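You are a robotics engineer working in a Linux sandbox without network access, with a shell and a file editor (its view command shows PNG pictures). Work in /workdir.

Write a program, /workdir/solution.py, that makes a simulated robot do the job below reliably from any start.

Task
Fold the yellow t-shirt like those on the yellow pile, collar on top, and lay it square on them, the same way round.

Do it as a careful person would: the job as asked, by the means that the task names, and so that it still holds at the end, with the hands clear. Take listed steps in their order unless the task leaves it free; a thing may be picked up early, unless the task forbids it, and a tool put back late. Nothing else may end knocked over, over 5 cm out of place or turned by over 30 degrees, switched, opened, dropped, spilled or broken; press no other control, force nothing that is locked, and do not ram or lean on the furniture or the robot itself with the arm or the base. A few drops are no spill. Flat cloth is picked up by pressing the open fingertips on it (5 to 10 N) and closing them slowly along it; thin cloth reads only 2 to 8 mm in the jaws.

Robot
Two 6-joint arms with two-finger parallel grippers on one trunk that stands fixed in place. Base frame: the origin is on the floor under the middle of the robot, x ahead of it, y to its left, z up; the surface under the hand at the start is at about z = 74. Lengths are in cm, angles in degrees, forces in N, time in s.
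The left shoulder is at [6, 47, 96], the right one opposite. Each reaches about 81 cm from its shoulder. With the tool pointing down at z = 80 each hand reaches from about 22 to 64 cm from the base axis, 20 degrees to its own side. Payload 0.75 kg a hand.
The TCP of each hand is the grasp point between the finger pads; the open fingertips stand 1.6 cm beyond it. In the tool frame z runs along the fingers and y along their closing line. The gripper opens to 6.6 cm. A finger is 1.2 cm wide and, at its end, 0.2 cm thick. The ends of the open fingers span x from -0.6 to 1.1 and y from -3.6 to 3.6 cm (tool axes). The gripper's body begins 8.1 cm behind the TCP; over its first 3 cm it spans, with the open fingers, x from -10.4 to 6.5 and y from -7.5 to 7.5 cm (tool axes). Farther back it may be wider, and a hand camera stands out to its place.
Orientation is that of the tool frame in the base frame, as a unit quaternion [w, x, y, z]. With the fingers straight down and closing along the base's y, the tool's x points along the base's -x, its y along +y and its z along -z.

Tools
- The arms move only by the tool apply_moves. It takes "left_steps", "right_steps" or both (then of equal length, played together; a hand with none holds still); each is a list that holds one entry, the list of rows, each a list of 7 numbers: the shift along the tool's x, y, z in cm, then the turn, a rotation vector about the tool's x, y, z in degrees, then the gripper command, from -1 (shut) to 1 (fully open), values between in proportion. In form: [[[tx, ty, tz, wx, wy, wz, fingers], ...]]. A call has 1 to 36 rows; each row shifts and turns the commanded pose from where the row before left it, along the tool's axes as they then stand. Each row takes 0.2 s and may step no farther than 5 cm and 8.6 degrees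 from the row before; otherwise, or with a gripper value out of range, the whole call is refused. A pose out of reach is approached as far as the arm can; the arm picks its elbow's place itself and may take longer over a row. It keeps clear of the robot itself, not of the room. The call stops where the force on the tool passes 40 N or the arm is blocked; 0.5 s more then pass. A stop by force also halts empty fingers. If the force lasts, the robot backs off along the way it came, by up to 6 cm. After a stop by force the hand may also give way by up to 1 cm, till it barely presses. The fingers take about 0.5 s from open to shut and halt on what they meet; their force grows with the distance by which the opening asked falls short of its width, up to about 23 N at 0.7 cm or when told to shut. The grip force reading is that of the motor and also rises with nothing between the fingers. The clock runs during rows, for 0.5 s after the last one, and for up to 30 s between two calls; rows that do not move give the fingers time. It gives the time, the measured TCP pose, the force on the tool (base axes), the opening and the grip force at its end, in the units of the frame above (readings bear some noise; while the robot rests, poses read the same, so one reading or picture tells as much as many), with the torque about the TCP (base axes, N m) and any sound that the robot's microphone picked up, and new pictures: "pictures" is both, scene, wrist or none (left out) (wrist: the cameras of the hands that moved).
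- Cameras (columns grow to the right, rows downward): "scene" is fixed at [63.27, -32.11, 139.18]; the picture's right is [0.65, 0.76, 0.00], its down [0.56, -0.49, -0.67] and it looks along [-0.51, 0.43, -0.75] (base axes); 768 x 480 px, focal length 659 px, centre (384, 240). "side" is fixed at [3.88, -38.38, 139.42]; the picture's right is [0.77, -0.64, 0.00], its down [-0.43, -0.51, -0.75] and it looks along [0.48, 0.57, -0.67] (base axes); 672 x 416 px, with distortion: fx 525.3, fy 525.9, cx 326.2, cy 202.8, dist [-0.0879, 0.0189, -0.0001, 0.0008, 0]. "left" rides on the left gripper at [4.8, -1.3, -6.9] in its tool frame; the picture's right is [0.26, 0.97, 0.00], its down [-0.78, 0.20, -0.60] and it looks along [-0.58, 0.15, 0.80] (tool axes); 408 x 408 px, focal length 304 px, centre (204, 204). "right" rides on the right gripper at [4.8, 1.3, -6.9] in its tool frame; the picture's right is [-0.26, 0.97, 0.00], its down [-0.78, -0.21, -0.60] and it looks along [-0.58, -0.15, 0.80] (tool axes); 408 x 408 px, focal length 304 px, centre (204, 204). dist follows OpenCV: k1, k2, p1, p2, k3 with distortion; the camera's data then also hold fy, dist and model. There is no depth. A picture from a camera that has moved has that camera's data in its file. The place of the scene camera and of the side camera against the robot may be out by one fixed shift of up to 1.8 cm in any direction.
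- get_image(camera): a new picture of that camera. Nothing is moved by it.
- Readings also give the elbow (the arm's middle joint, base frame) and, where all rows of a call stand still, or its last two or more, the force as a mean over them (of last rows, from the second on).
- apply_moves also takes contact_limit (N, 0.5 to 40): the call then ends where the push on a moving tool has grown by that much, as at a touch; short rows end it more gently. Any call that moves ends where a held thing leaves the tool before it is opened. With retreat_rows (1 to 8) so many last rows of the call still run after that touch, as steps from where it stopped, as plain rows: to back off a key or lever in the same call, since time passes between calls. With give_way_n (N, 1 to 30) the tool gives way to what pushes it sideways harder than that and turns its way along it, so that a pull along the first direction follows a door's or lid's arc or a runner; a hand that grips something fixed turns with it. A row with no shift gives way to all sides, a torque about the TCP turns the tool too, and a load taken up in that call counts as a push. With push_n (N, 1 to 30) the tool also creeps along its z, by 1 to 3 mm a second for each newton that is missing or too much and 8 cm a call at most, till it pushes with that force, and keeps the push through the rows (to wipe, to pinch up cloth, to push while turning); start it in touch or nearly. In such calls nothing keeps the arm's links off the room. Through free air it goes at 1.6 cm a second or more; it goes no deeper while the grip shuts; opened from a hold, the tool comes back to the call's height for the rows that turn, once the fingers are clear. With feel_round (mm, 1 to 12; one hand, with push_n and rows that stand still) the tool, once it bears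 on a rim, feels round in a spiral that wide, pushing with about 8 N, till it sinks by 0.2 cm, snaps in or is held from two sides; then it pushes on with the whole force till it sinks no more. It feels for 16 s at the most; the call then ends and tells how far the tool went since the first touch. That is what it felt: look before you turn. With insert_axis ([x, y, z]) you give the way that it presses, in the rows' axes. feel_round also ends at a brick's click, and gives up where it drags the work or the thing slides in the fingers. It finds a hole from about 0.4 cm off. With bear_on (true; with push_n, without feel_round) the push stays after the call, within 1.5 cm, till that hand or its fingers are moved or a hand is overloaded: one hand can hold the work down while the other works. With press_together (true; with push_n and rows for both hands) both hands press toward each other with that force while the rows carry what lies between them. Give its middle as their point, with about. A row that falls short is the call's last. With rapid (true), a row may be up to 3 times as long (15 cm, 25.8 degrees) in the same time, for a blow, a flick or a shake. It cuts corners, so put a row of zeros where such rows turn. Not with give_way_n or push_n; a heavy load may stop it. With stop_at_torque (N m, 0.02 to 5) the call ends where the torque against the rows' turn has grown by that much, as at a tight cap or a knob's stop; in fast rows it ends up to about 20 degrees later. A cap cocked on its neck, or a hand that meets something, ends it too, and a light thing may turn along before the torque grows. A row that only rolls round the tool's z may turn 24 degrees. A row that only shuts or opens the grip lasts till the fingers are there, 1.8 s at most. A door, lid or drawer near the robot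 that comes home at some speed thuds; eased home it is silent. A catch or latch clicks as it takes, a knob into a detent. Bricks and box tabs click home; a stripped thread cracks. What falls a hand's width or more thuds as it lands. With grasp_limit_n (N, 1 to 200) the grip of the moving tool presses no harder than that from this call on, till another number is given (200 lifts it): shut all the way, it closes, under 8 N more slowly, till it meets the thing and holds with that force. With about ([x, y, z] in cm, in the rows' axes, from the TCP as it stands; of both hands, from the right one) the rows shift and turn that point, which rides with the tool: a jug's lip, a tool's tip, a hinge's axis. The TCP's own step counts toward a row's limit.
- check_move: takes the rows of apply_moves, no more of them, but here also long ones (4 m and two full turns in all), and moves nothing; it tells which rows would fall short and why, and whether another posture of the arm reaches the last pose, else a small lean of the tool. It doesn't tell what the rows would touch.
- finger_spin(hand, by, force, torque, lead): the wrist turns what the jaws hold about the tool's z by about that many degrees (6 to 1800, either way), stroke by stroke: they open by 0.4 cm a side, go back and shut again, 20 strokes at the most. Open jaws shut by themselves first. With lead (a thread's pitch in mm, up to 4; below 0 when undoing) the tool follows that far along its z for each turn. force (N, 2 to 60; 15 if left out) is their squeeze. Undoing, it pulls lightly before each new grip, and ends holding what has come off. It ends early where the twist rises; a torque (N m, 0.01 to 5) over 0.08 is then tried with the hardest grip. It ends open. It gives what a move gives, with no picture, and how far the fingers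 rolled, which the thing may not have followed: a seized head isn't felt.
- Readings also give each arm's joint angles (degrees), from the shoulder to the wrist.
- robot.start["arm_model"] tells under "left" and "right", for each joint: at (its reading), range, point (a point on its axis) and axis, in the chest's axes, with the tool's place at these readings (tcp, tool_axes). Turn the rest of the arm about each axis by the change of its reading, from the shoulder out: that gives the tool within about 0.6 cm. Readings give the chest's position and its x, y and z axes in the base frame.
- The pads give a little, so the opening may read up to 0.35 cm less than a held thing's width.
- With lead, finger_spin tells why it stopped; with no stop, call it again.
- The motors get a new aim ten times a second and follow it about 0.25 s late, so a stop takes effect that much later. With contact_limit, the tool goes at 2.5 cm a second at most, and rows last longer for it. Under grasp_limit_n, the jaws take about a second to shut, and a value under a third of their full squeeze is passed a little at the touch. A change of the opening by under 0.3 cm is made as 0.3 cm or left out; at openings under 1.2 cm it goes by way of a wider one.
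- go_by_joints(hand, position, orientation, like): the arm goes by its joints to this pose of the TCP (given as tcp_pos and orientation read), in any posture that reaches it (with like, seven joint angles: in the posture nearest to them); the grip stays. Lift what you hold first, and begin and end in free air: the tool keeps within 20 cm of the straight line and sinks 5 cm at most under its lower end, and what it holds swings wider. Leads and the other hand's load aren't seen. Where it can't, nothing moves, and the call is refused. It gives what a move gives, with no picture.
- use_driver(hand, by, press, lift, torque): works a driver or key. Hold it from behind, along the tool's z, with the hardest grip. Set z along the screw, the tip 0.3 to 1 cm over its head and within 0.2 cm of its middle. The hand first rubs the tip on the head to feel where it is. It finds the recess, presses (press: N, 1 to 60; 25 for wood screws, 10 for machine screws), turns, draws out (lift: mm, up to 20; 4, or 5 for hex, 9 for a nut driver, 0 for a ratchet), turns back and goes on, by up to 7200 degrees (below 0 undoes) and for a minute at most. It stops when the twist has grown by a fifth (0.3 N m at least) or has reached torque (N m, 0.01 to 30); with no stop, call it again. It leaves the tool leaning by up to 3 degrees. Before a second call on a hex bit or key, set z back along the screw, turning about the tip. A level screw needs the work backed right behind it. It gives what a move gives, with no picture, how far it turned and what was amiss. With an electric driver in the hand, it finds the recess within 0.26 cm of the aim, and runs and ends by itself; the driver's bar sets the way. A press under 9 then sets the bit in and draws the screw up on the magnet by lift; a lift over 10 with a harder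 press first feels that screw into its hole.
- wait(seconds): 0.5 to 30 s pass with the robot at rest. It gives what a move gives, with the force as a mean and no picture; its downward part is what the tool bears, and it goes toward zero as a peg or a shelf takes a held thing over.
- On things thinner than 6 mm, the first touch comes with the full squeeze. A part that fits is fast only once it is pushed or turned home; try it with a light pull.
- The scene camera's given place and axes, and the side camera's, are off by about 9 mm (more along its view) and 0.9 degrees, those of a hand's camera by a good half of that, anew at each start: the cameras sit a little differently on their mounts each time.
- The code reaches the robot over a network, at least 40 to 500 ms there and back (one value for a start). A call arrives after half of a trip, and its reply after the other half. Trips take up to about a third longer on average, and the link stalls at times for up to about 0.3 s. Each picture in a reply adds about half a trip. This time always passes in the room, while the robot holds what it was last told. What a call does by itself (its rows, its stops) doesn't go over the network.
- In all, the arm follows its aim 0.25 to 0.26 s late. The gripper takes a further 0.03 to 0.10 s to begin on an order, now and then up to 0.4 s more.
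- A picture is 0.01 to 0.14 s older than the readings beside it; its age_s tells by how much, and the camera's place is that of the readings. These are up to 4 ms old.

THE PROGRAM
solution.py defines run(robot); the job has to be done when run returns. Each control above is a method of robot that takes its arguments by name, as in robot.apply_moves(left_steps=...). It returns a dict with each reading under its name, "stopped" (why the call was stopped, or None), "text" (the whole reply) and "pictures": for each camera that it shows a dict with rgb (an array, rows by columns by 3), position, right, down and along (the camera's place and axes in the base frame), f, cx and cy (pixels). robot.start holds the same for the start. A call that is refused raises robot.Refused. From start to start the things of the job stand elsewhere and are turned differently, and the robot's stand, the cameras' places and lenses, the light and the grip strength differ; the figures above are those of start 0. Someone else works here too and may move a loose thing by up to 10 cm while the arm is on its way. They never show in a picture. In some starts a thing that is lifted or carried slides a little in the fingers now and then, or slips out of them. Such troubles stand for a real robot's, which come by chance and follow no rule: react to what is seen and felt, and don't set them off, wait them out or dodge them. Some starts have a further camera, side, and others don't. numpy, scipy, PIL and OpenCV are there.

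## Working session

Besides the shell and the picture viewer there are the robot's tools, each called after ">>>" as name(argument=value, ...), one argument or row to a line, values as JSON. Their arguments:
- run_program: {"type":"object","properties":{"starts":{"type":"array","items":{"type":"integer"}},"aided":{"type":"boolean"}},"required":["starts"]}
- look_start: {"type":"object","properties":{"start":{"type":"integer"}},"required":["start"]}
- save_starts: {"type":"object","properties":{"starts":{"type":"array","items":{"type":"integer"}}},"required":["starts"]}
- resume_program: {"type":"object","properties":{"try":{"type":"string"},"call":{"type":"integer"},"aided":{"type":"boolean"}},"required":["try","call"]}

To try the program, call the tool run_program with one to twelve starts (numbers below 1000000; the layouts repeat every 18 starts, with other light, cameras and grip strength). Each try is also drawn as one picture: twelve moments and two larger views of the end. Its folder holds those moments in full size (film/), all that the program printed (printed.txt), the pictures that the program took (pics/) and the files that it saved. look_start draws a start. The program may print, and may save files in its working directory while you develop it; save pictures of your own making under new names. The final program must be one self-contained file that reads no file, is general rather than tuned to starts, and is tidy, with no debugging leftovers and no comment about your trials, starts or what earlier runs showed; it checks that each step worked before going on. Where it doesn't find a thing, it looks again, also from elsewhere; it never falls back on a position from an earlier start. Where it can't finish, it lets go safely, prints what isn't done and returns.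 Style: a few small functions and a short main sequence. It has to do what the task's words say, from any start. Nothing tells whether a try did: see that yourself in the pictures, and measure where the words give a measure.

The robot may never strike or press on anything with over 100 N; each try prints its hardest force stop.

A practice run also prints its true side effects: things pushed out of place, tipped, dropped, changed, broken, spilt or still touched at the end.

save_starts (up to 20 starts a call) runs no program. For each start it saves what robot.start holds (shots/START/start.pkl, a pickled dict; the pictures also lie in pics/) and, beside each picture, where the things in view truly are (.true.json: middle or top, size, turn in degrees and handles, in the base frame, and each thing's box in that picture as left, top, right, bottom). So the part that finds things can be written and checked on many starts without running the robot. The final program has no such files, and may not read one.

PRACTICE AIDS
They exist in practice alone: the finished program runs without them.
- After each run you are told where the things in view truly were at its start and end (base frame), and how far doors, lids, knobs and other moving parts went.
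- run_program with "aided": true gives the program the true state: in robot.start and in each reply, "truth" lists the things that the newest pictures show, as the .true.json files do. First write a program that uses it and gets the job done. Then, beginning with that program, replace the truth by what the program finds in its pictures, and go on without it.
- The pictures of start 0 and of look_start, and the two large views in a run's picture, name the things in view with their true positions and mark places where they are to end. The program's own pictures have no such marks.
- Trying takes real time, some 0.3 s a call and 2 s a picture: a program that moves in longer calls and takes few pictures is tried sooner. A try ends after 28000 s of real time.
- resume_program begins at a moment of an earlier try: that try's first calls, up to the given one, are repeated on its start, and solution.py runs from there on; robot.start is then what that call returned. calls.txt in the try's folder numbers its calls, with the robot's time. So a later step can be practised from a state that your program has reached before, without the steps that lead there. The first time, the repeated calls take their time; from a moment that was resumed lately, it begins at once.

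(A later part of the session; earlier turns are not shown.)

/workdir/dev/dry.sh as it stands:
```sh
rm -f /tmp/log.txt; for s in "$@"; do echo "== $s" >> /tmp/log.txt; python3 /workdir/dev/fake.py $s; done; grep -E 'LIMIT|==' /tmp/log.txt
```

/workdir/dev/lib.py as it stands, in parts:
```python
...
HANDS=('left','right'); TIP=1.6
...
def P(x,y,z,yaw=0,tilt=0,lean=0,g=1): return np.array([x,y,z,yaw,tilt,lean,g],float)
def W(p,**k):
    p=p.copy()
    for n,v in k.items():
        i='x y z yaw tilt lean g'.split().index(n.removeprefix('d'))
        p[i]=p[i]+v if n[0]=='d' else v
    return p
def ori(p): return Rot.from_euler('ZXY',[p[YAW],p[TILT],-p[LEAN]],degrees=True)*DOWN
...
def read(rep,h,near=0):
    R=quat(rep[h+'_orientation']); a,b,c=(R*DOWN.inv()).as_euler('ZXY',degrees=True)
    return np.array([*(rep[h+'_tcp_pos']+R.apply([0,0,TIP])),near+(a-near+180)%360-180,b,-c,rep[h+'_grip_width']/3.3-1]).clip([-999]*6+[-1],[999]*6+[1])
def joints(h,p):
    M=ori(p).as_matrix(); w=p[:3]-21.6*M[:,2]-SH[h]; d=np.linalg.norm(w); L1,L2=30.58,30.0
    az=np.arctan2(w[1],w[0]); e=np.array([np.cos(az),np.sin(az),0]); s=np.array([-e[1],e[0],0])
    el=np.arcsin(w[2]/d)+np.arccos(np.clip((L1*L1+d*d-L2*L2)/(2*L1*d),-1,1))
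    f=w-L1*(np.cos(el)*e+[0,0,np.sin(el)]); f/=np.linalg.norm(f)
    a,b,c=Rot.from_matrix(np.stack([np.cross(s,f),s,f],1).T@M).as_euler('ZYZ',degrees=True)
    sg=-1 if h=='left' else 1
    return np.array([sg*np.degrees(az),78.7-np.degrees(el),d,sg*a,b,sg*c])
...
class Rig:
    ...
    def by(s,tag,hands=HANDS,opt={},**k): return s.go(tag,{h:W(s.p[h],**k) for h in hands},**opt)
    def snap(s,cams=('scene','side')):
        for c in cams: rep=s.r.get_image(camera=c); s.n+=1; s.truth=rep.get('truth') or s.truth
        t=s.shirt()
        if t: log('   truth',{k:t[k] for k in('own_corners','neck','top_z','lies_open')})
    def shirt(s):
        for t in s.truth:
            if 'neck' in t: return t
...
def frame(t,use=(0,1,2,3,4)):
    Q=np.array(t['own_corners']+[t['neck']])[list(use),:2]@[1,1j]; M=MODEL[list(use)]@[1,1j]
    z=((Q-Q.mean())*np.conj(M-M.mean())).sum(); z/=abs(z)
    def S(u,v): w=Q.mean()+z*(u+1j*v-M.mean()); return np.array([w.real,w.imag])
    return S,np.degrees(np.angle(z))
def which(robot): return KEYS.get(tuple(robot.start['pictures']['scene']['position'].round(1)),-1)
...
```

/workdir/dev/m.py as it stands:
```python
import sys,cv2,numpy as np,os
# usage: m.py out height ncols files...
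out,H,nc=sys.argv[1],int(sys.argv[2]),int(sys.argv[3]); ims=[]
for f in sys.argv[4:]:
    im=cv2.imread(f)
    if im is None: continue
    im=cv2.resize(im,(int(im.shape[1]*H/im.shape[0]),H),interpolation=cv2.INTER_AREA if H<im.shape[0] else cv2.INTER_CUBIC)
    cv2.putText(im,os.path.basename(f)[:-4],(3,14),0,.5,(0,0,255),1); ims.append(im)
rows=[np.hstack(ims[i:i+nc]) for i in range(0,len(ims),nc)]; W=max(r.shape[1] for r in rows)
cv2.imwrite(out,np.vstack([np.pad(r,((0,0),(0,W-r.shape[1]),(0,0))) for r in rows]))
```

```bash
cd /workdir/runs; ls 005_start8/pics/*.png | xargs -n1 basename | tr '\n' ' '; grep truth 005_start8/log.txt | cut -c1-170;  cd 005_start8/pics; python3 /workdir/dev/m.py /workdir/dev/v.png 300 5 $(ls *_left.png | tail -n 8) $(ls *_right.png | tail -n 8 | sed -n '1p;3p;4p;5p;7p;8p') 
```

```text
000_left.png 000_right.png 000_scene.png 000_side.png 007_scene.png 012_left.png 012_right.png 013_left.png 013_right.png 015_left.png 015_right.png 016_scene.png 017_side.png 019_left.png 019_right.png 020_scene.png 021_side.png 026_left.png 026_right.png 028_left.png 028_right.png 029_left.png 029_right.png 030_scene.png 031_side.png 033_left.png 033_right.png 035_scene.png 036_side.png    truth {'own_corners': [[24.3, -19.7, 74.2], [57.5, -19.0, 74.2], [65.2, 15.7, 74.2], [17.7, 12.8, 74.2]], 'neck': [42.8, 21.7, 74.2], 'top_z': 76.7, 'lies_open': 0.97}
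   truth {'own_corners': [[36.3, -19.9, 74.2], [55.7, -20.9, 74.3], [64.8, 14.0, 74.2], [38.7, 14.1, 74.1]], 'neck': [40.0, 22.1, 74.2], 'top_z': 76.7, 'lies_open': 0.78}
   truth {'own_corners': [[36.4, -19.9, 74.2], [55.7, -20.9, 74.2], [64.8, 14.0, 74.2], [38.7, 14.1, 74.1]], 'neck': [40.1, 22.1, 74.2], 'top_z': 76.4, 'lies_open': 0.79}
   truth {'own_corners': [[37.6, -20.2, 74.2], [46.1, -20.0, 74.1], [40.9, 13.7, 75.1], [38.9, 13.8, 74.1]], 'neck': [40.7, 21.7, 74.2], 'top_z': 77.0, 'lies_open': 0.53}
   truth {'own_corners': [[37.6, -20.1, 74.2], [46.1, -19.8, 74.2], [40.9, 13.7, 75.2], [38.9, 13.8, 74.1]], 'neck': [40.5, 21.7, 74.2], 'top_z': 77.0, 'lies_open': 0.53}
```

View /workdir/dev/v.png

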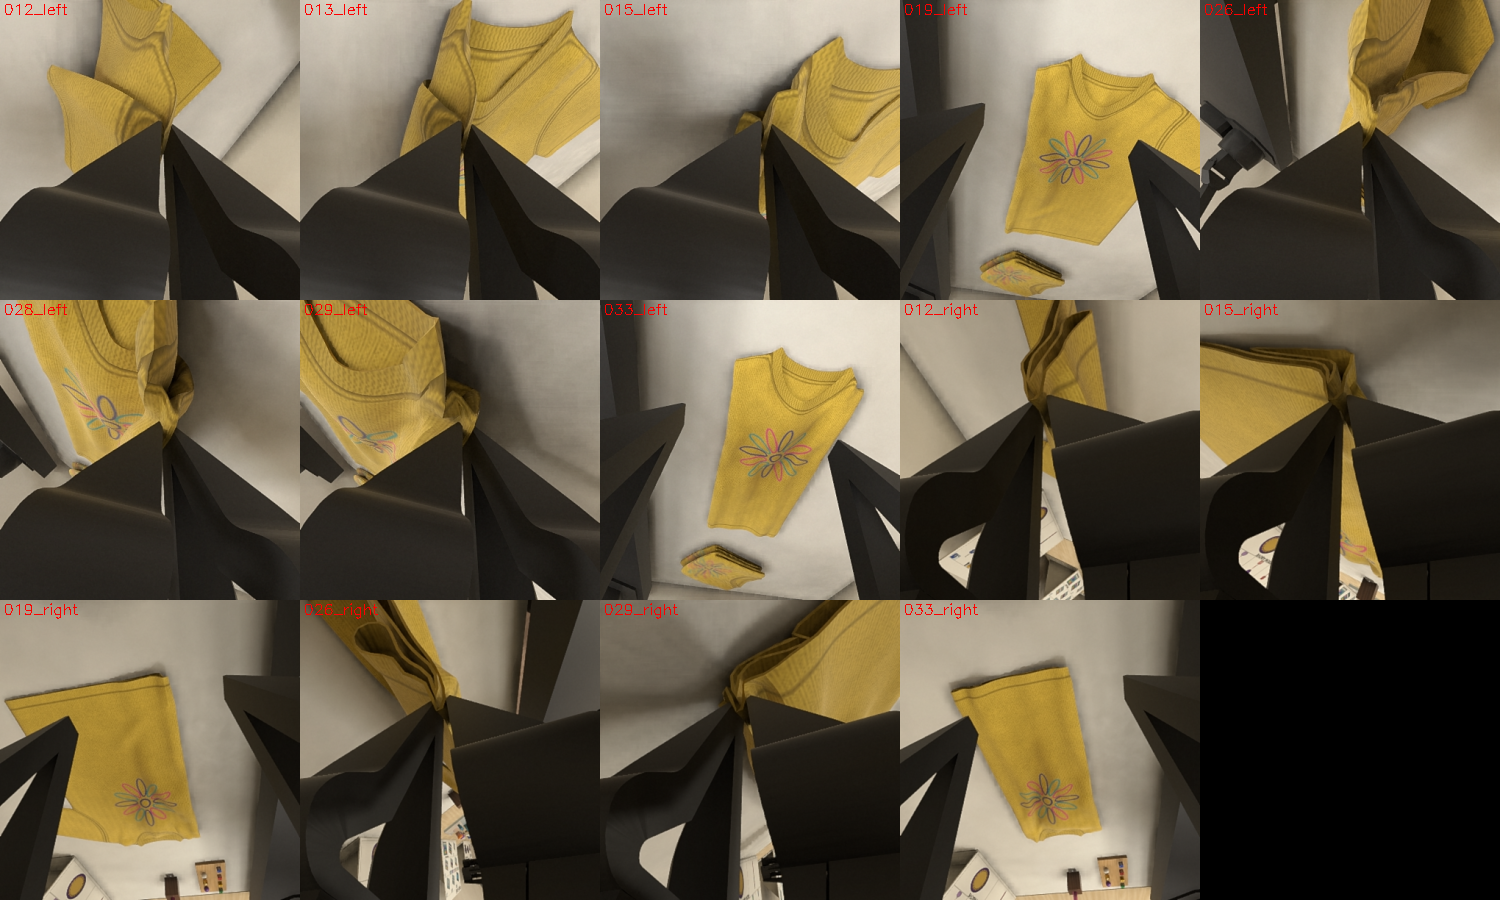

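```bash
cd /workdir; cat > dev/e5.py <<'E'
def pinch(r,spots,depth=.8,top=74.3):
    r.go('above',{h:[W(p,z=82),W(p,z=top+2.5)] for h,p in spots.items()},hold=1)
    r.go('down',{h:W(p,z=top-depth) for h,p in spots.items()},step=.8,hold=1)
    r.go('pinch',{h:W(r.p[h],g=-1,dz=.05) for h in spots},gstep=.25)
def spin(r,c2=(43,3.),pull=.8):
    S,a=frame(r.shirt()); A,B=S(9,3),S(33,-6)
    L,R=P(*A,82,a),P(*B,82,a+180,0,-28)
    r.go('above',left=[W(r.p['left'],z=95),L,W(L,z=77)],right=[W(r.p['right'],z=95,yaw=90),R,W(R,z=77)],hold=1)
    r.by('down',z=73.7,opt=dict(step=.8,hold=1))
    C=S(20,0); Ls=[];Rs=[]; e=(A-B)/np.linalg.norm(A-B)
    for t in np.linspace(0,1,13)[1:]:
        d=(-94-a)*t; Q=Rot.from_euler('z',d,degrees=True); c=C+(np.array(c2)-C)*t; k=pull*min(1,3*t)*e
        Ls.append(P(*(c+Q.apply([*(A+k-C),0])[:2]),73.7,a+d)); Rs.append(P(*(c+Q.apply([*(B-k-C),0])[:2]),73.7,a+180+d,0,-28*(1-t)))
    r.go('spin',left=Ls,right=Rs,step=2.5,hold=1)
    r.by('up',dz=8); r.snap(['scene'])
def under(r,sg,S,a,g,tilt,lean,h,drag,uh,uc,zrel):
    A,B=S(uc,sg*9.45),S(uh,sg*9.45)
    L,R=P(*A,0,a,0,lean,g),P(*B,0,a+180,0,lean,g)
    pinch(r,{'left':L,'right':R})
    n=S(0,-sg)-S(0,0); e=S(1,0)-S(0,0)
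    def w(d,z,t,gg=-1,pull=.5): return dict(left=W(L,x=(A+d*n-pull*e)[0],y=(A+d*n-pull*e)[1],z=z,tilt=-sg*t,g=gg),right=W(R,x=(B+d*n+pull*e)[0],y=(B+d*n+pull*e)[1],z=z,tilt=sg*t,g=gg))
    def go(tag,ws,**k): r.go(tag,{h:[x[h] for x in ws] for h in HANDS},**k)
    go('fold',[w(2,79,10),w(h*.75,75+h,tilt),w(h*.75,75+h,tilt),w(h*.75-3,73+h,tilt),w(3,79.5,tilt),w(1.5,77.5,tilt),w(-drag+2,zrel,tilt)],step=2.2,hold=1)
    go('open',[w(-drag+2,zrel,tilt,-.3),w(-drag+.5,zrel+3,tilt-5,-.3),w(-drag+1,88,5,0)],step=2.5)
def calm(p,tilt):
    while tilt>0:
        j=joints('right',W(p,tilt=tilt)); w=p[:3]-21.6*ori(W(p,tilt=tilt)).as_matrix()[:,2]
        if j[4]>18 and w[0]>22.5: break
        tilt-=1
    return tilt
def run(robot):
    r=Rig(robot); k=which(robot)
    g,h1,h2,uc,gh,th={8:(0,20,17,3.5,1,30),14:(.3,20,17,3.5,1,0),9:(.3,20,18,5,.4,30),15:(0,18,16,5,1,40),7:(0,20,18,3.5,1,30),2:(.3,22,17,2.5,.4,10),5:(.15,20,17,4,1,20)}[k]
    r.go('look',right=P(36,-40,104,0,0,-15),pictures='wrist')
    pile=max([t for t in r.truth if t['name'].startswith('folded')] or [dict(centre=[40,-42,77],yaw=-120)],key=lambda t:t['centre'][2])
    r.go('back',right=P(36,-20,98))
    spin(r,(42,3)); S,a=frame(r.shirt())
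    if abs(a+90)>20: S,a=(lambda u,v:np.array([42+v,23-u])),-90
    under(r,-1,S,a,g,32,10,h1,2,41.5,uc,75.2); r.snap(['scene'])
    S,a=frame(r.shirt(),(1,2,4))
    if abs(a+90)>20: S,a=(lambda u,v:np.array([40+v,23-u])),-90
    under(r,1,S,a,g,32,30,h2,2,41.5,uc,75.2)
    r.go('away',left=P(36,24,104,-90,0,-10),right=P(36,-24,104,90,0,-10),pictures='wrist'); r.snap()
    t=r.shirt(); N=np.array(t['neck'][:2]); H=np.mean(t['own_corners'][:2],0)[:2]
    if N[1]<10: N,H=np.array([41,22.]),np.array([41,-21.])
    e=(H-N)/np.linalg.norm(H-N); M=(N-1.5*e+H)/2+.4*e; a=np.degrees(np.arctan2(e[1],e[0]))+90
    if k==7:
        n=np.array([-e[1],e[0]]); L,R=P(*(M-7*n),0,a+180,0,-15,.5),P(*(M+7*n),0,a,0,-12,.5)
        L=W(L,yaw=a-180)
        r.go('turn',left=W(L,z=92,dy=10),right=W(R,z=92,dy=-10))
        pinch(r,{'left':L,'right':R},top=74.5)
        def w(d,z,t,g=-1): return dict(left=W(L,dy=d,z=z,tilt=-t,g=g),right=W(R,dy=d,z=z,tilt=t,g=g))
        def go(tag,ws,**k): r.go(tag,{h:[x[h] for x in ws] for h in HANDS},**k)
        go('lift',[w(0,80,0),w(4,92,15),w(8,97,25)],step=2.5,hold=1,pictures='wrist'); r.snap()
        go('lay',[w(3,93,25),w(-8,81,25),w(-13,76,25),w(-13,76,25,0),w(-15,80,20,0),w(-15,90,10,0)],step=2)
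        r.go('away',left=P(36,24,104,-90,0,-10),right=P(36,-24,104,90,0,-10),pictures='wrist'); r.snap()
        return
    R=P(*M,0,a,0,0,gh)
    r.go('turn',right=W(R,z=92,dy=-10))
    pinch(r,{'right':R},top=74.5,depth=1.)
    r.go('lift',right=[W(R,z=80,g=-1),W(R,z=88,g=-1,tilt=th*.3,dy=-1)],step=2,pictures='wrist'); r.snap()
    r.go('lift',right=[W(R,z=101,g=-1,tilt=max(th*.7,15),dy=-8)],step=2,hold=1,pictures='wrist'); r.snap()
    yw=pile['yaw']; d=np.array([np.cos(np.radians(yw+90)),np.sin(np.radians(yw+90))]); C=np.array(pile['centre'][:2])
    def w(s,z,g=-1,t=th):
        p=P(*(C+s*d),z,yw,0,0,g); t=calm(p,t)
        while joints('right',W(p,tilt=t))[2]>58.5: t+=1
        return W(p,tilt=t)
    r.go('carry',right=[w(14,102)],step=2.5,turn=5,hold=2,pictures='wrist'); r.snap()
    r.go('lay',right=[w(11,98.5),w(1,88.5)],step=2); r.snap()
    r.go('lay',right=[w(-6,82),w(-9.5,79.3)],step=1.5,hold=1,pictures='wrist'); r.snap()
    p=r.p['right']
    r.go('open',right=[W(p,g=0,dz=.1),W(p,g=.2,dz=5,dx=-1*d[0],dy=-1*d[1]),W(p,g=.2,z=92,dx=4,tilt=0)],step=2)
    r.go('look',right=P(*(C-[0,-3]),104,0,0,-25),hold=1,pictures='wrist'); r.snap()
E
cat dev/lib.py dev/e5.py > solution.py; sh dev/dry.sh 8 14 9 15 7 2 5
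```

```text
== 8
LIMIT open left [  44.5    3.9   27.9 -107.5   16.7  -49.1] [56.7 22.9 35.7  5.  46.6 67.6]
LIMIT open right [  45.7    5.1   28.7 -103.5   17.5  -47.7] [57.8 23.6 36.4  4.7 46.9 64.4]
LIMIT lay right [  5.3  -3.8  29.6 -39.7  37.6 132.8] [ 21.2   2.6  44.4 -20.2  56.9 170.5]
LIMIT lay right [  21.2   -3.4   22.5  -61.6   31.6 -176.7] [ 41.9   6.3  29.6 -39.7  37.6 178.8]
LIMIT open right [  18.1   -8.5   22.5  -61.6   31.6 -177.9] [ 44.4   6.3  35.9   0.   65.  166.4]
== 14
LIMIT open left [  44.5    3.9   27.9 -107.5   16.7  -49.1] [56.7 22.9 35.7  5.  46.6 67.6]
LIMIT open right [  45.7    5.1   28.7 -103.5   17.5  -47.7] [57.8 23.6 36.4  4.7 46.9 64.4]
LIMIT lift right [53.2 58.  59.3 -0.  77.2 53.2] [53.8 67.8 60.   0.  95.4 53.8]
LIMIT lift right [44.4 27.2 55.4  0.  83.2 44.1] [53.2 58.  60.  10.7 95.4 53.2]
== 9
LIMIT open left [  46.2    5.7   29.1 -101.5   17.9  -47. ] [58.3 23.9 36.7  4.6 47.1 62.7]
LIMIT open right [  45.7    5.1   28.7 -103.5   17.5  -47.7] [57.8 23.6 36.4  4.7 46.9 64.4]
LIMIT lay right [  16.4    3.    24.3  -70.3   26.4 -179.9] [ 32.7   8.8  33.2 -35.8  33.6 174.9]
LIMIT open right [  14.2   -4.    24.3  -70.3   26.4 -169.3] [ 34.7   8.8  39.4   0.   66.5 169.1]
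LIMIT look right [ 5.8  2.5 39.4  0.  66.5 10.7] [ 14.2  26.8  55.9  11.7 121.3 128.2]
== 15
LIMIT open left [  46.2    5.7   29.1 -101.5   17.9  -47. ] [58.3 23.9 36.7  4.6 47.1 62.7]
LIMIT open right [  45.7    5.1   28.7 -103.5   17.5  -47.7] [57.8 23.6 36.4  4.7 46.9 64.4]
LIMIT lay right [   8.2   -4.8   27.1  -61.5   37.6 -176.5] [ 26.6  -1.1  41.2 -32.9  47.1 178.1]
LIMIT open right [  18.1   -8.5   22.5  -61.6   31.6 -177.9] [ 44.4   6.3  35.9   0.   65.  166.4]
== 7
LIMIT open left [  44.5    3.9   27.9 -107.5   16.7  -49.1] [56.7 22.9 35.7  5.  46.6 67.6]
LIMIT open right [  45.7    5.1   28.7 -103.5   17.5  -47.7] [57.8 23.6 36.4  4.7 46.9 64.4]
LIMIT turn right [ 39.2   8.2  49.7  -7.5  97.5 -48.8] [ 41.7  62.8  62.3   8.3 117.1  42.1]
LIMIT above right [ 39.2  62.8  62.3   8.3 100.1  42.1] [ 45.8  76.9  67.1   8.9 115.1  47.4]
LIMIT down right [45.8 76.9 66.7  8.6 97.3 46.3] [ 45.8  79.7  66.7   8.7 100.1  46.7]
LIMIT pinch right [45.8 79.7 66.7  8.6 97.3 46.3] [45.8 79.7 66.7  8.6 97.4 46.3]
LIMIT lift right [44.9 61.7 66.7  8.6 96.8 46.3] [ 45.8  79.7  69.1  26.2 102.7  48.1]
LIMIT lay left [  64.5   34.9   55.7  -26.   102.7 -123.9] [  71.8   79.6   72.   -18.1  116.6 -114.4]
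LIMIT lay right [28.9 43.3 53.2 14.7 62.8 11.3] [45.3 67.3 69.1 31.3 96.8 48.1]
LIMIT away left [  41.7    8.2   49.7  -18.1   97.1 -114.8] [ 70.9  66.7  70.1  -7.5 116.  -48.8]
== 2
LIMIT open left [  43.2    2.8   27.  -111.7   16.   -50.6] [55.5 22.2 35.1  5.4 46.3 70.9]
LIMIT open right [  45.7    5.1   28.7 -103.5   17.5  -47.7] [57.8 23.6 36.4  4.7 46.9 64.4]
== 5
LIMIT open left [  45.1    4.5   28.3 -105.5   17.1  -48.4] [57.2 23.2 36.   4.9 46.7 66. ]
LIMIT open right [  45.7    5.1   28.7 -103.5   17.5  -47.7] [57.8 23.6 36.4  4.7 46.9 64.4]
LIMIT lay right [  13.7   -4.8   21.3  -44.3   25.  -177.1] [ 32.8   1.   30.6 -20.1  40.5 176.7]
LIMIT open right [  15.8  -12.    21.3  -44.3   25.  -176.6] [ 35.2   1.   34.2   0.   64.5 178.9]
```

```bash
cd /workdir; python3 - <<'E'
s=open('dev/e5.py').read()
i=s.index("    if k==7:"); j=s.index("    R=P(*M,0,a,0,0,gh)")
s=s[:i]+s[j:]
s=s.replace("32,10,h1","32,-10,h1")
s=s.replace("R=P(*M,0,a,0,0,gh)","fl=180 if pile['yaw']<-90 else 0; sg=-1 if fl else 1\n    R=P(*M,0,a+fl,0,0,gh)")
s=s.replace("[W(R,z=80,g=-1),W(R,z=88,g=-1,tilt=th*.3,dy=-1)]","[W(R,z=80,g=-1),W(R,z=88,g=-1,tilt=sg*th*.3,dy=-2)]").replace("tilt=max(th*.7,15),dy=-8","tilt=sg*max(th*.7,15),dy=-8")
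s=s.replace("p=P(*(C+s*d),z,yw,0,0,g); t=calm(p,t)","p=P(*(C+s*d),z,yw+fl,0,0,g); t=calm(p,t,sg)").replace("W(p,tilt=t))[2]>58.5","W(p,tilt=sg*t))[2]>58.5").replace("return W(p,tilt=t)","return W(p,tilt=sg*t)")
s=s.replace("def calm(p,tilt):","def calm(p,tilt,sg):").replace("j=joints('right',W(p,tilt=tilt)); w=p[:3]-21.6*ori(W(p,tilt=tilt))","j=joints('right',W(p,tilt=sg*tilt)); w=p[:3]-21.6*ori(W(p,tilt=sg*tilt))")
s=s.replace("7:(0,20,18,3.5,1,30)","7:(0,20,18,3.5,.7,25)").replace("104,0,0,-25),hold","102,0,0,-15),hold")
s=s.replace("pile=max([t for t in r.truth if t['name'].startswith('folded')] or [dict(centre=[40,-42,77],yaw=-120)],key=lambda t:t['centre'][2])","x,y,yw={8:(39.8,-42.4,-120),14:(37.1,-38.7,-88),9:(44.9,-42.2,-114),15:(51.7,-41.6,-113),7:(46,-45,-71),2:(34.1,-44,-75),5:(38.7,-43.3,-117)}[k]; pile=dict(centre=[x,y],yaw=yw)")
s=s.replace("    r.go('look',right=P(36,-40,104,0,0,-15),pictures='wrist')\n","").replace("    r.go('back',right=P(36,-20,98))\n","")
open('dev/e5.py','w').write(s)
E
cat dev/lib.py dev/e5.py > solution.py; sh dev/dry.sh 8 14 9 15 7 2 5
```

```text
== 8
== 14
== 9
== 15
LIMIT open right [ 12.5   5.1  28.  -89.8  31.3 -54.5] [32.7 17.8 45.5  0.  71.  46.2]
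== 7
== 2
== 5
```

```bash
cd /workdir && cat dev/lib.py && cat dev/e5.py
```

```text
import time, pickle
import numpy as np, cv2
from scipy.spatial.transform import Rotation as Rot
np.set_printoptions(precision=1, suppress=True, linewidth=170)
HANDS=('left','right'); TIP=1.6
DOWN=Rot.from_matrix([[-1,0,0],[0,1,0],[0,0,-1]])
SH={'left':np.array([6,47,96.]),'right':np.array([6,-47,96.])}
X,Y,Z,YAW,TILT,LEAN,G=range(7)
def log(*a):
    with open('log.txt','a') as f: print(*a,file=f)
def P(x,y,z,yaw=0,tilt=0,lean=0,g=1): return np.array([x,y,z,yaw,tilt,lean,g],float)
def W(p,**k):
    p=p.copy()
    for n,v in k.items():
        i='x y z yaw tilt lean g'.split().index(n.removeprefix('d'))
        p[i]=p[i]+v if n[0]=='d' else v
    return p
def ori(p): return Rot.from_euler('ZXY',[p[YAW],p[TILT],-p[LEAN]],degrees=True)*DOWN
def tcp(p): return p[:3]-ori(p).apply([0,0,TIP])
def quat(q): return Rot.from_quat([q[1],q[2],q[3],q[0]])
def read(rep,h,near=0):
    R=quat(rep[h+'_orientation']); a,b,c=(R*DOWN.inv()).as_euler('ZXY',degrees=True)
    return np.array([*(rep[h+'_tcp_pos']+R.apply([0,0,TIP])),near+(a-near+180)%360-180,b,-c,rep[h+'_grip_width']/3.3-1]).clip([-999]*6+[-1],[999]*6+[1])
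def joints(h,p):
    M=ori(p).as_matrix(); w=p[:3]-21.6*M[:,2]-SH[h]; d=np.linalg.norm(w); L1,L2=30.58,30.0
    az=np.arctan2(w[1],w[0]); e=np.array([np.cos(az),np.sin(az),0]); s=np.array([-e[1],e[0],0])
    el=np.arcsin(w[2]/d)+np.arccos(np.clip((L1*L1+d*d-L2*L2)/(2*L1*d),-1,1))
    f=w-L1*(np.cos(el)*e+[0,0,np.sin(el)]); f/=np.linalg.norm(f)
    a,b,c=Rot.from_matrix(np.stack([np.cross(s,f),s,f],1).T@M).as_euler('ZYZ',degrees=True)
    sg=-1 if h=='left' else 1
    return np.array([sg*np.degrees(az),78.7-np.degrees(el),d,sg*a,b,sg*c])
def notes(rep): return [l for l in rep['text'].split('\n') if not l.startswith(('left_','right_','chest','time_s','right joints','left joints'))]
class Rig:
    def __init__(s,robot):
        s.r=robot; s.last=robot.start; s.n=0; s.log=[]; s.t0=time.time(); s.truth=robot.start.get('truth',[])
        s.p={h:read(s.last,h) for h in HANDS}
    def go(s,tag,ways=None,step=4.,turn=8.,hold=0,gstep=.7,pictures=None,left=None,right=None,**kw):
        ways=ways or {h:w for h,w in(('left',left),('right',right)) if w is not None}
        ways={h:np.atleast_2d(w) for h,w in ways.items()}
        path={h:[s.p[h]] for h in ways}
        for k in range(len(next(iter(ways.values())))):
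            n=1
            for h in ways:
                a,b=path[h][-1],ways[h][k]; d=b-a
                n=max(n,np.linalg.norm(d[:3])/step,np.linalg.norm(d[3:6])/turn*(1.2 if np.count_nonzero(abs(d[3:6])>5)>1 else 1),abs(d[G])/gstep)
            for h in ways: path[h]+=list(np.linspace(path[h][-1],ways[h][k],int(np.ceil(n))+1)[1:])
        for h in ways:
            path[h]+=[path[h][-1]]*hold
            J=np.array([joints(h,p) for p in path[h]])
            if J[:,2].max()>60 or abs(J[:,5]).max()>168 or J[:,4].max()>120 or abs(np.diff(J[:,[3,5]],axis=0)).max()>25 or J[:,1].max()>69: log('LIMIT',tag,h,J.min(0),J.max(0))
        n=len(path[h])-1
        for i in range(0,n,36):
            a={}
            for h in ways:
                Q=path[h][i:i+37]
                a[h+'_steps']=[[[*map(float,ori(p).inv().apply(tcp(q)-tcp(p))),*map(float,(ori(p).inv()*ori(q)).as_rotvec(degrees=True)),float(np.clip(q[G],-1,1))] for p,q in zip(Q,Q[1:])]]
                s.p[h]=Q[-1].copy()
            if pictures and i+36>=n: a['pictures']=pictures
            s.last=s.r.apply_moves(**a,**kw); s.n+=1
            s.truth=s.last.get('truth') or s.truth
            for h in ways:
                log(f"{s.n:3d} {tag:7s} t={s.last['time_s']:.1f} w={time.time()-s.t0:.0f} {h[0]}",s.p[h],'off',(read(s.last,h,s.p[h][YAW])-s.p[h])[:6],'F',np.array(s.last[h+'_contact_force']),'w',s.last[h+'_grip_width'],notes(s.last) or '')
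            s.log.append({k:v for k,v in s.last.items() if k!='pictures'}|{'tag':tag,'cmd':dict(s.p),'n':s.n})
            pickle.dump(s.log,open('log.pkl','wb'))
            if notes(s.last): break
        return s.last
    def by(s,tag,hands=HANDS,opt={},**k): return s.go(tag,{h:W(s.p[h],**k) for h in hands},**opt)
    def snap(s,cams=('scene','side')):
        for c in cams: rep=s.r.get_image(camera=c); s.n+=1; s.truth=rep.get('truth') or s.truth
        t=s.shirt()
        if t: log('   truth',{k:t[k] for k in('own_corners','neck','top_z','lies_open')})
    def shirt(s):
        for t in s.truth:
            if 'neck' in t: return t
MODEL=np.array([[43.5,-16.65],[43.5,16.65],[8.8,25.2],[8.8,-25.2],[0,0]])
def frame(t,use=(0,1,2,3,4)):
    Q=np.array(t['own_corners']+[t['neck']])[list(use),:2]@[1,1j]; M=MODEL[list(use)]@[1,1j]
    z=((Q-Q.mean())*np.conj(M-M.mean())).sum(); z/=abs(z)
    def S(u,v): w=Q.mean()+z*(u+1j*v-M.mean()); return np.array([w.real,w.imag])
    return S,np.degrees(np.angle(z))
def which(robot): return KEYS.get(tuple(robot.start['pictures']['scene']['position'].round(1)),-1)
KEYS={(63.3, -32.1, 139.2): 0, (65.6, -29.2, 135.3): 1, (60.6, -45.7, 122.9): 2, (59.2, 38.2, 129.1): 3, (1.4, -37.3, 138.0): 4, (1.8, 29.3, 142.8): 5, (70.2, 1.2, 140.8): 6, (3.6, 32.7, 144.5): 7, (65.9, 41.5, 122.8): 8, (-10.4, 39.6, 125.4): 9, (3.0, -36.6, 133.7): 10, (66.1, 36.2, 124.5): 11, (65.2, 22.4, 140.3): 12, (27.5, 48.4, 132.5): 13, (-4.5, 45.8, 125.4): 14, (66.5, -8.4, 142.6): 15, (55.2, 42.6, 131.5): 16, (68.5, 11.3, 139.8): 17}
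def pinch(r,spots,depth=.8,top=74.3):
    r.go('above',{h:[W(p,z=82),W(p,z=top+2.5)] for h,p in spots.items()},hold=1)
    r.go('down',{h:W(p,z=top-depth) for h,p in spots.items()},step=.8,hold=1)
    r.go('pinch',{h:W(r.p[h],g=-1,dz=.05) for h in spots},gstep=.25)
def spin(r,c2=(43,3.),pull=.8):
    S,a=frame(r.shirt()); A,B=S(9,3),S(33,-6)
    L,R=P(*A,82,a),P(*B,82,a+180,0,-28)
    r.go('above',left=[W(r.p['left'],z=95),L,W(L,z=77)],right=[W(r.p['right'],z=95,yaw=90),R,W(R,z=77)],hold=1)
    r.by('down',z=73.7,opt=dict(step=.8,hold=1))
    C=S(20,0); Ls=[];Rs=[]; e=(A-B)/np.linalg.norm(A-B)
    for t in np.linspace(0,1,13)[1:]:
        d=(-94-a)*t; Q=Rot.from_euler('z',d,degrees=True); c=C+(np.array(c2)-C)*t; k=pull*min(1,3*t)*e
        Ls.append(P(*(c+Q.apply([*(A+k-C),0])[:2]),73.7,a+d)); Rs.append(P(*(c+Q.apply([*(B-k-C),0])[:2]),73.7,a+180+d,0,-28*(1-t)))
    r.go('spin',left=Ls,right=Rs,step=2.5,hold=1)
    r.by('up',dz=8); r.snap(['scene'])
def under(r,sg,S,a,g,tilt,lean,h,drag,uh,uc,zrel):
    A,B=S(uc,sg*9.45),S(uh,sg*9.45)
    L,R=P(*A,0,a,0,lean,g),P(*B,0,a+180,0,lean,g)
    pinch(r,{'left':L,'right':R})
    n=S(0,-sg)-S(0,0); e=S(1,0)-S(0,0)
    def w(d,z,t,gg=-1,pull=.5): return dict(left=W(L,x=(A+d*n-pull*e)[0],y=(A+d*n-pull*e)[1],z=z,tilt=-sg*t,g=gg),right=W(R,x=(B+d*n+pull*e)[0],y=(B+d*n+pull*e)[1],z=z,tilt=sg*t,g=gg))
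    def go(tag,ws,**k): r.go(tag,{h:[x[h] for x in ws] for h in HANDS},**k)
    go('fold',[w(2,79,10),w(h*.75,75+h,tilt),w(h*.75,75+h,tilt),w(h*.75-3,73+h,tilt),w(3,79.5,tilt),w(1.5,77.5,tilt),w(-drag+2,zrel,tilt)],step=2.2,hold=1)
    go('open',[w(-drag+2,zrel,tilt,-.3),w(-drag+.5,zrel+3,tilt-5,-.3),w(-drag+1,88,5,0)],step=2.5)
def calm(p,tilt,sg):
    while tilt>0:
        j=joints('right',W(p,tilt=sg*tilt)); w=p[:3]-21.6*ori(W(p,tilt=sg*tilt)).as_matrix()[:,2]
        if j[4]>18 and w[0]>22.5: break
        tilt-=1
    return tilt
def run(robot):
    r=Rig(robot); k=which(robot)
    g,h1,h2,uc,gh,th={8:(0,20,17,3.5,1,30),14:(.3,20,17,3.5,1,0),9:(.3,20,18,5,.4,30),15:(0,18,16,5,1,40),7:(0,20,18,3.5,.7,25),2:(.3,22,17,2.5,.4,10),5:(.15,20,17,4,1,20)}[k]
    x,y,yw={8:(39.8,-42.4,-120),14:(37.1,-38.7,-88),9:(44.9,-42.2,-114),15:(51.7,-41.6,-113),7:(46,-45,-71),2:(34.1,-44,-75),5:(38.7,-43.3,-117)}[k]; pile=dict(centre=[x,y],yaw=yw)
    spin(r,(42,3)); S,a=frame(r.shirt())
    if abs(a+90)>20: S,a=(lambda u,v:np.array([42+v,23-u])),-90
    under(r,-1,S,a,g,32,-10,h1,2,41.5,uc,75.2); r.snap(['scene'])
    S,a=frame(r.shirt(),(1,2,4))
    if abs(a+90)>20: S,a=(lambda u,v:np.array([40+v,23-u])),-90
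    under(r,1,S,a,g,32,30,h2,2,41.5,uc,75.2)
    r.go('away',left=P(36,24,104,-90,0,-10),right=P(36,-24,104,90,0,-10),pictures='wrist'); r.snap()
    t=r.shirt(); N=np.array(t['neck'][:2]); H=np.mean(t['own_corners'][:2],0)[:2]
    if N[1]<10: N,H=np.array([41,22.]),np.array([41,-21.])
    e=(H-N)/np.linalg.norm(H-N); M=(N-1.5*e+H)/2+.4*e; a=np.degrees(np.arctan2(e[1],e[0]))+90
    fl=180 if pile['yaw']<-90 else 0; sg=-1 if fl else 1
    R=P(*M,0,a+fl,0,0,gh)
    r.go('turn',right=W(R,z=92,dy=-10))
    pinch(r,{'right':R},top=74.5,depth=1.)
    r.go('lift',right=[W(R,z=80,g=-1),W(R,z=88,g=-1,tilt=sg*th*.3,dy=-2)],step=2,pictures='wrist'); r.snap()
    r.go('lift',right=[W(R,z=101,g=-1,tilt=sg*max(th*.7,15),dy=-8)],step=2,hold=1,pictures='wrist'); r.snap()
    yw=pile['yaw']; d=np.array([np.cos(np.radians(yw+90)),np.sin(np.radians(yw+90))]); C=np.array(pile['centre'][:2])
    def w(s,z,g=-1,t=th):
        p=P(*(C+s*d),z,yw+fl,0,0,g); t=calm(p,t,sg)
        while joints('right',W(p,tilt=sg*t))[2]>58.5: t+=1
        return W(p,tilt=sg*t)
    r.go('carry',right=[w(14,102)],step=2.5,turn=5,hold=2,pictures='wrist'); r.snap()
    r.go('lay',right=[w(11,98.5),w(1,88.5)],step=2); r.snap()
    r.go('lay',right=[w(-6,82),w(-9.5,79.3)],step=1.5,hold=1,pictures='wrist'); r.snap()
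    p=r.p['right']
    r.go('open',right=[W(p,g=0,dz=.1),W(p,g=.2,dz=5,dx=-1*d[0],dy=-1*d[1]),W(p,g=.2,z=92,dx=4,tilt=0)],step=2)
    r.go('look',right=P(*(C-[0,-3]),102,0,0,-15),hold=1,pictures='wrist'); r.snap()
```

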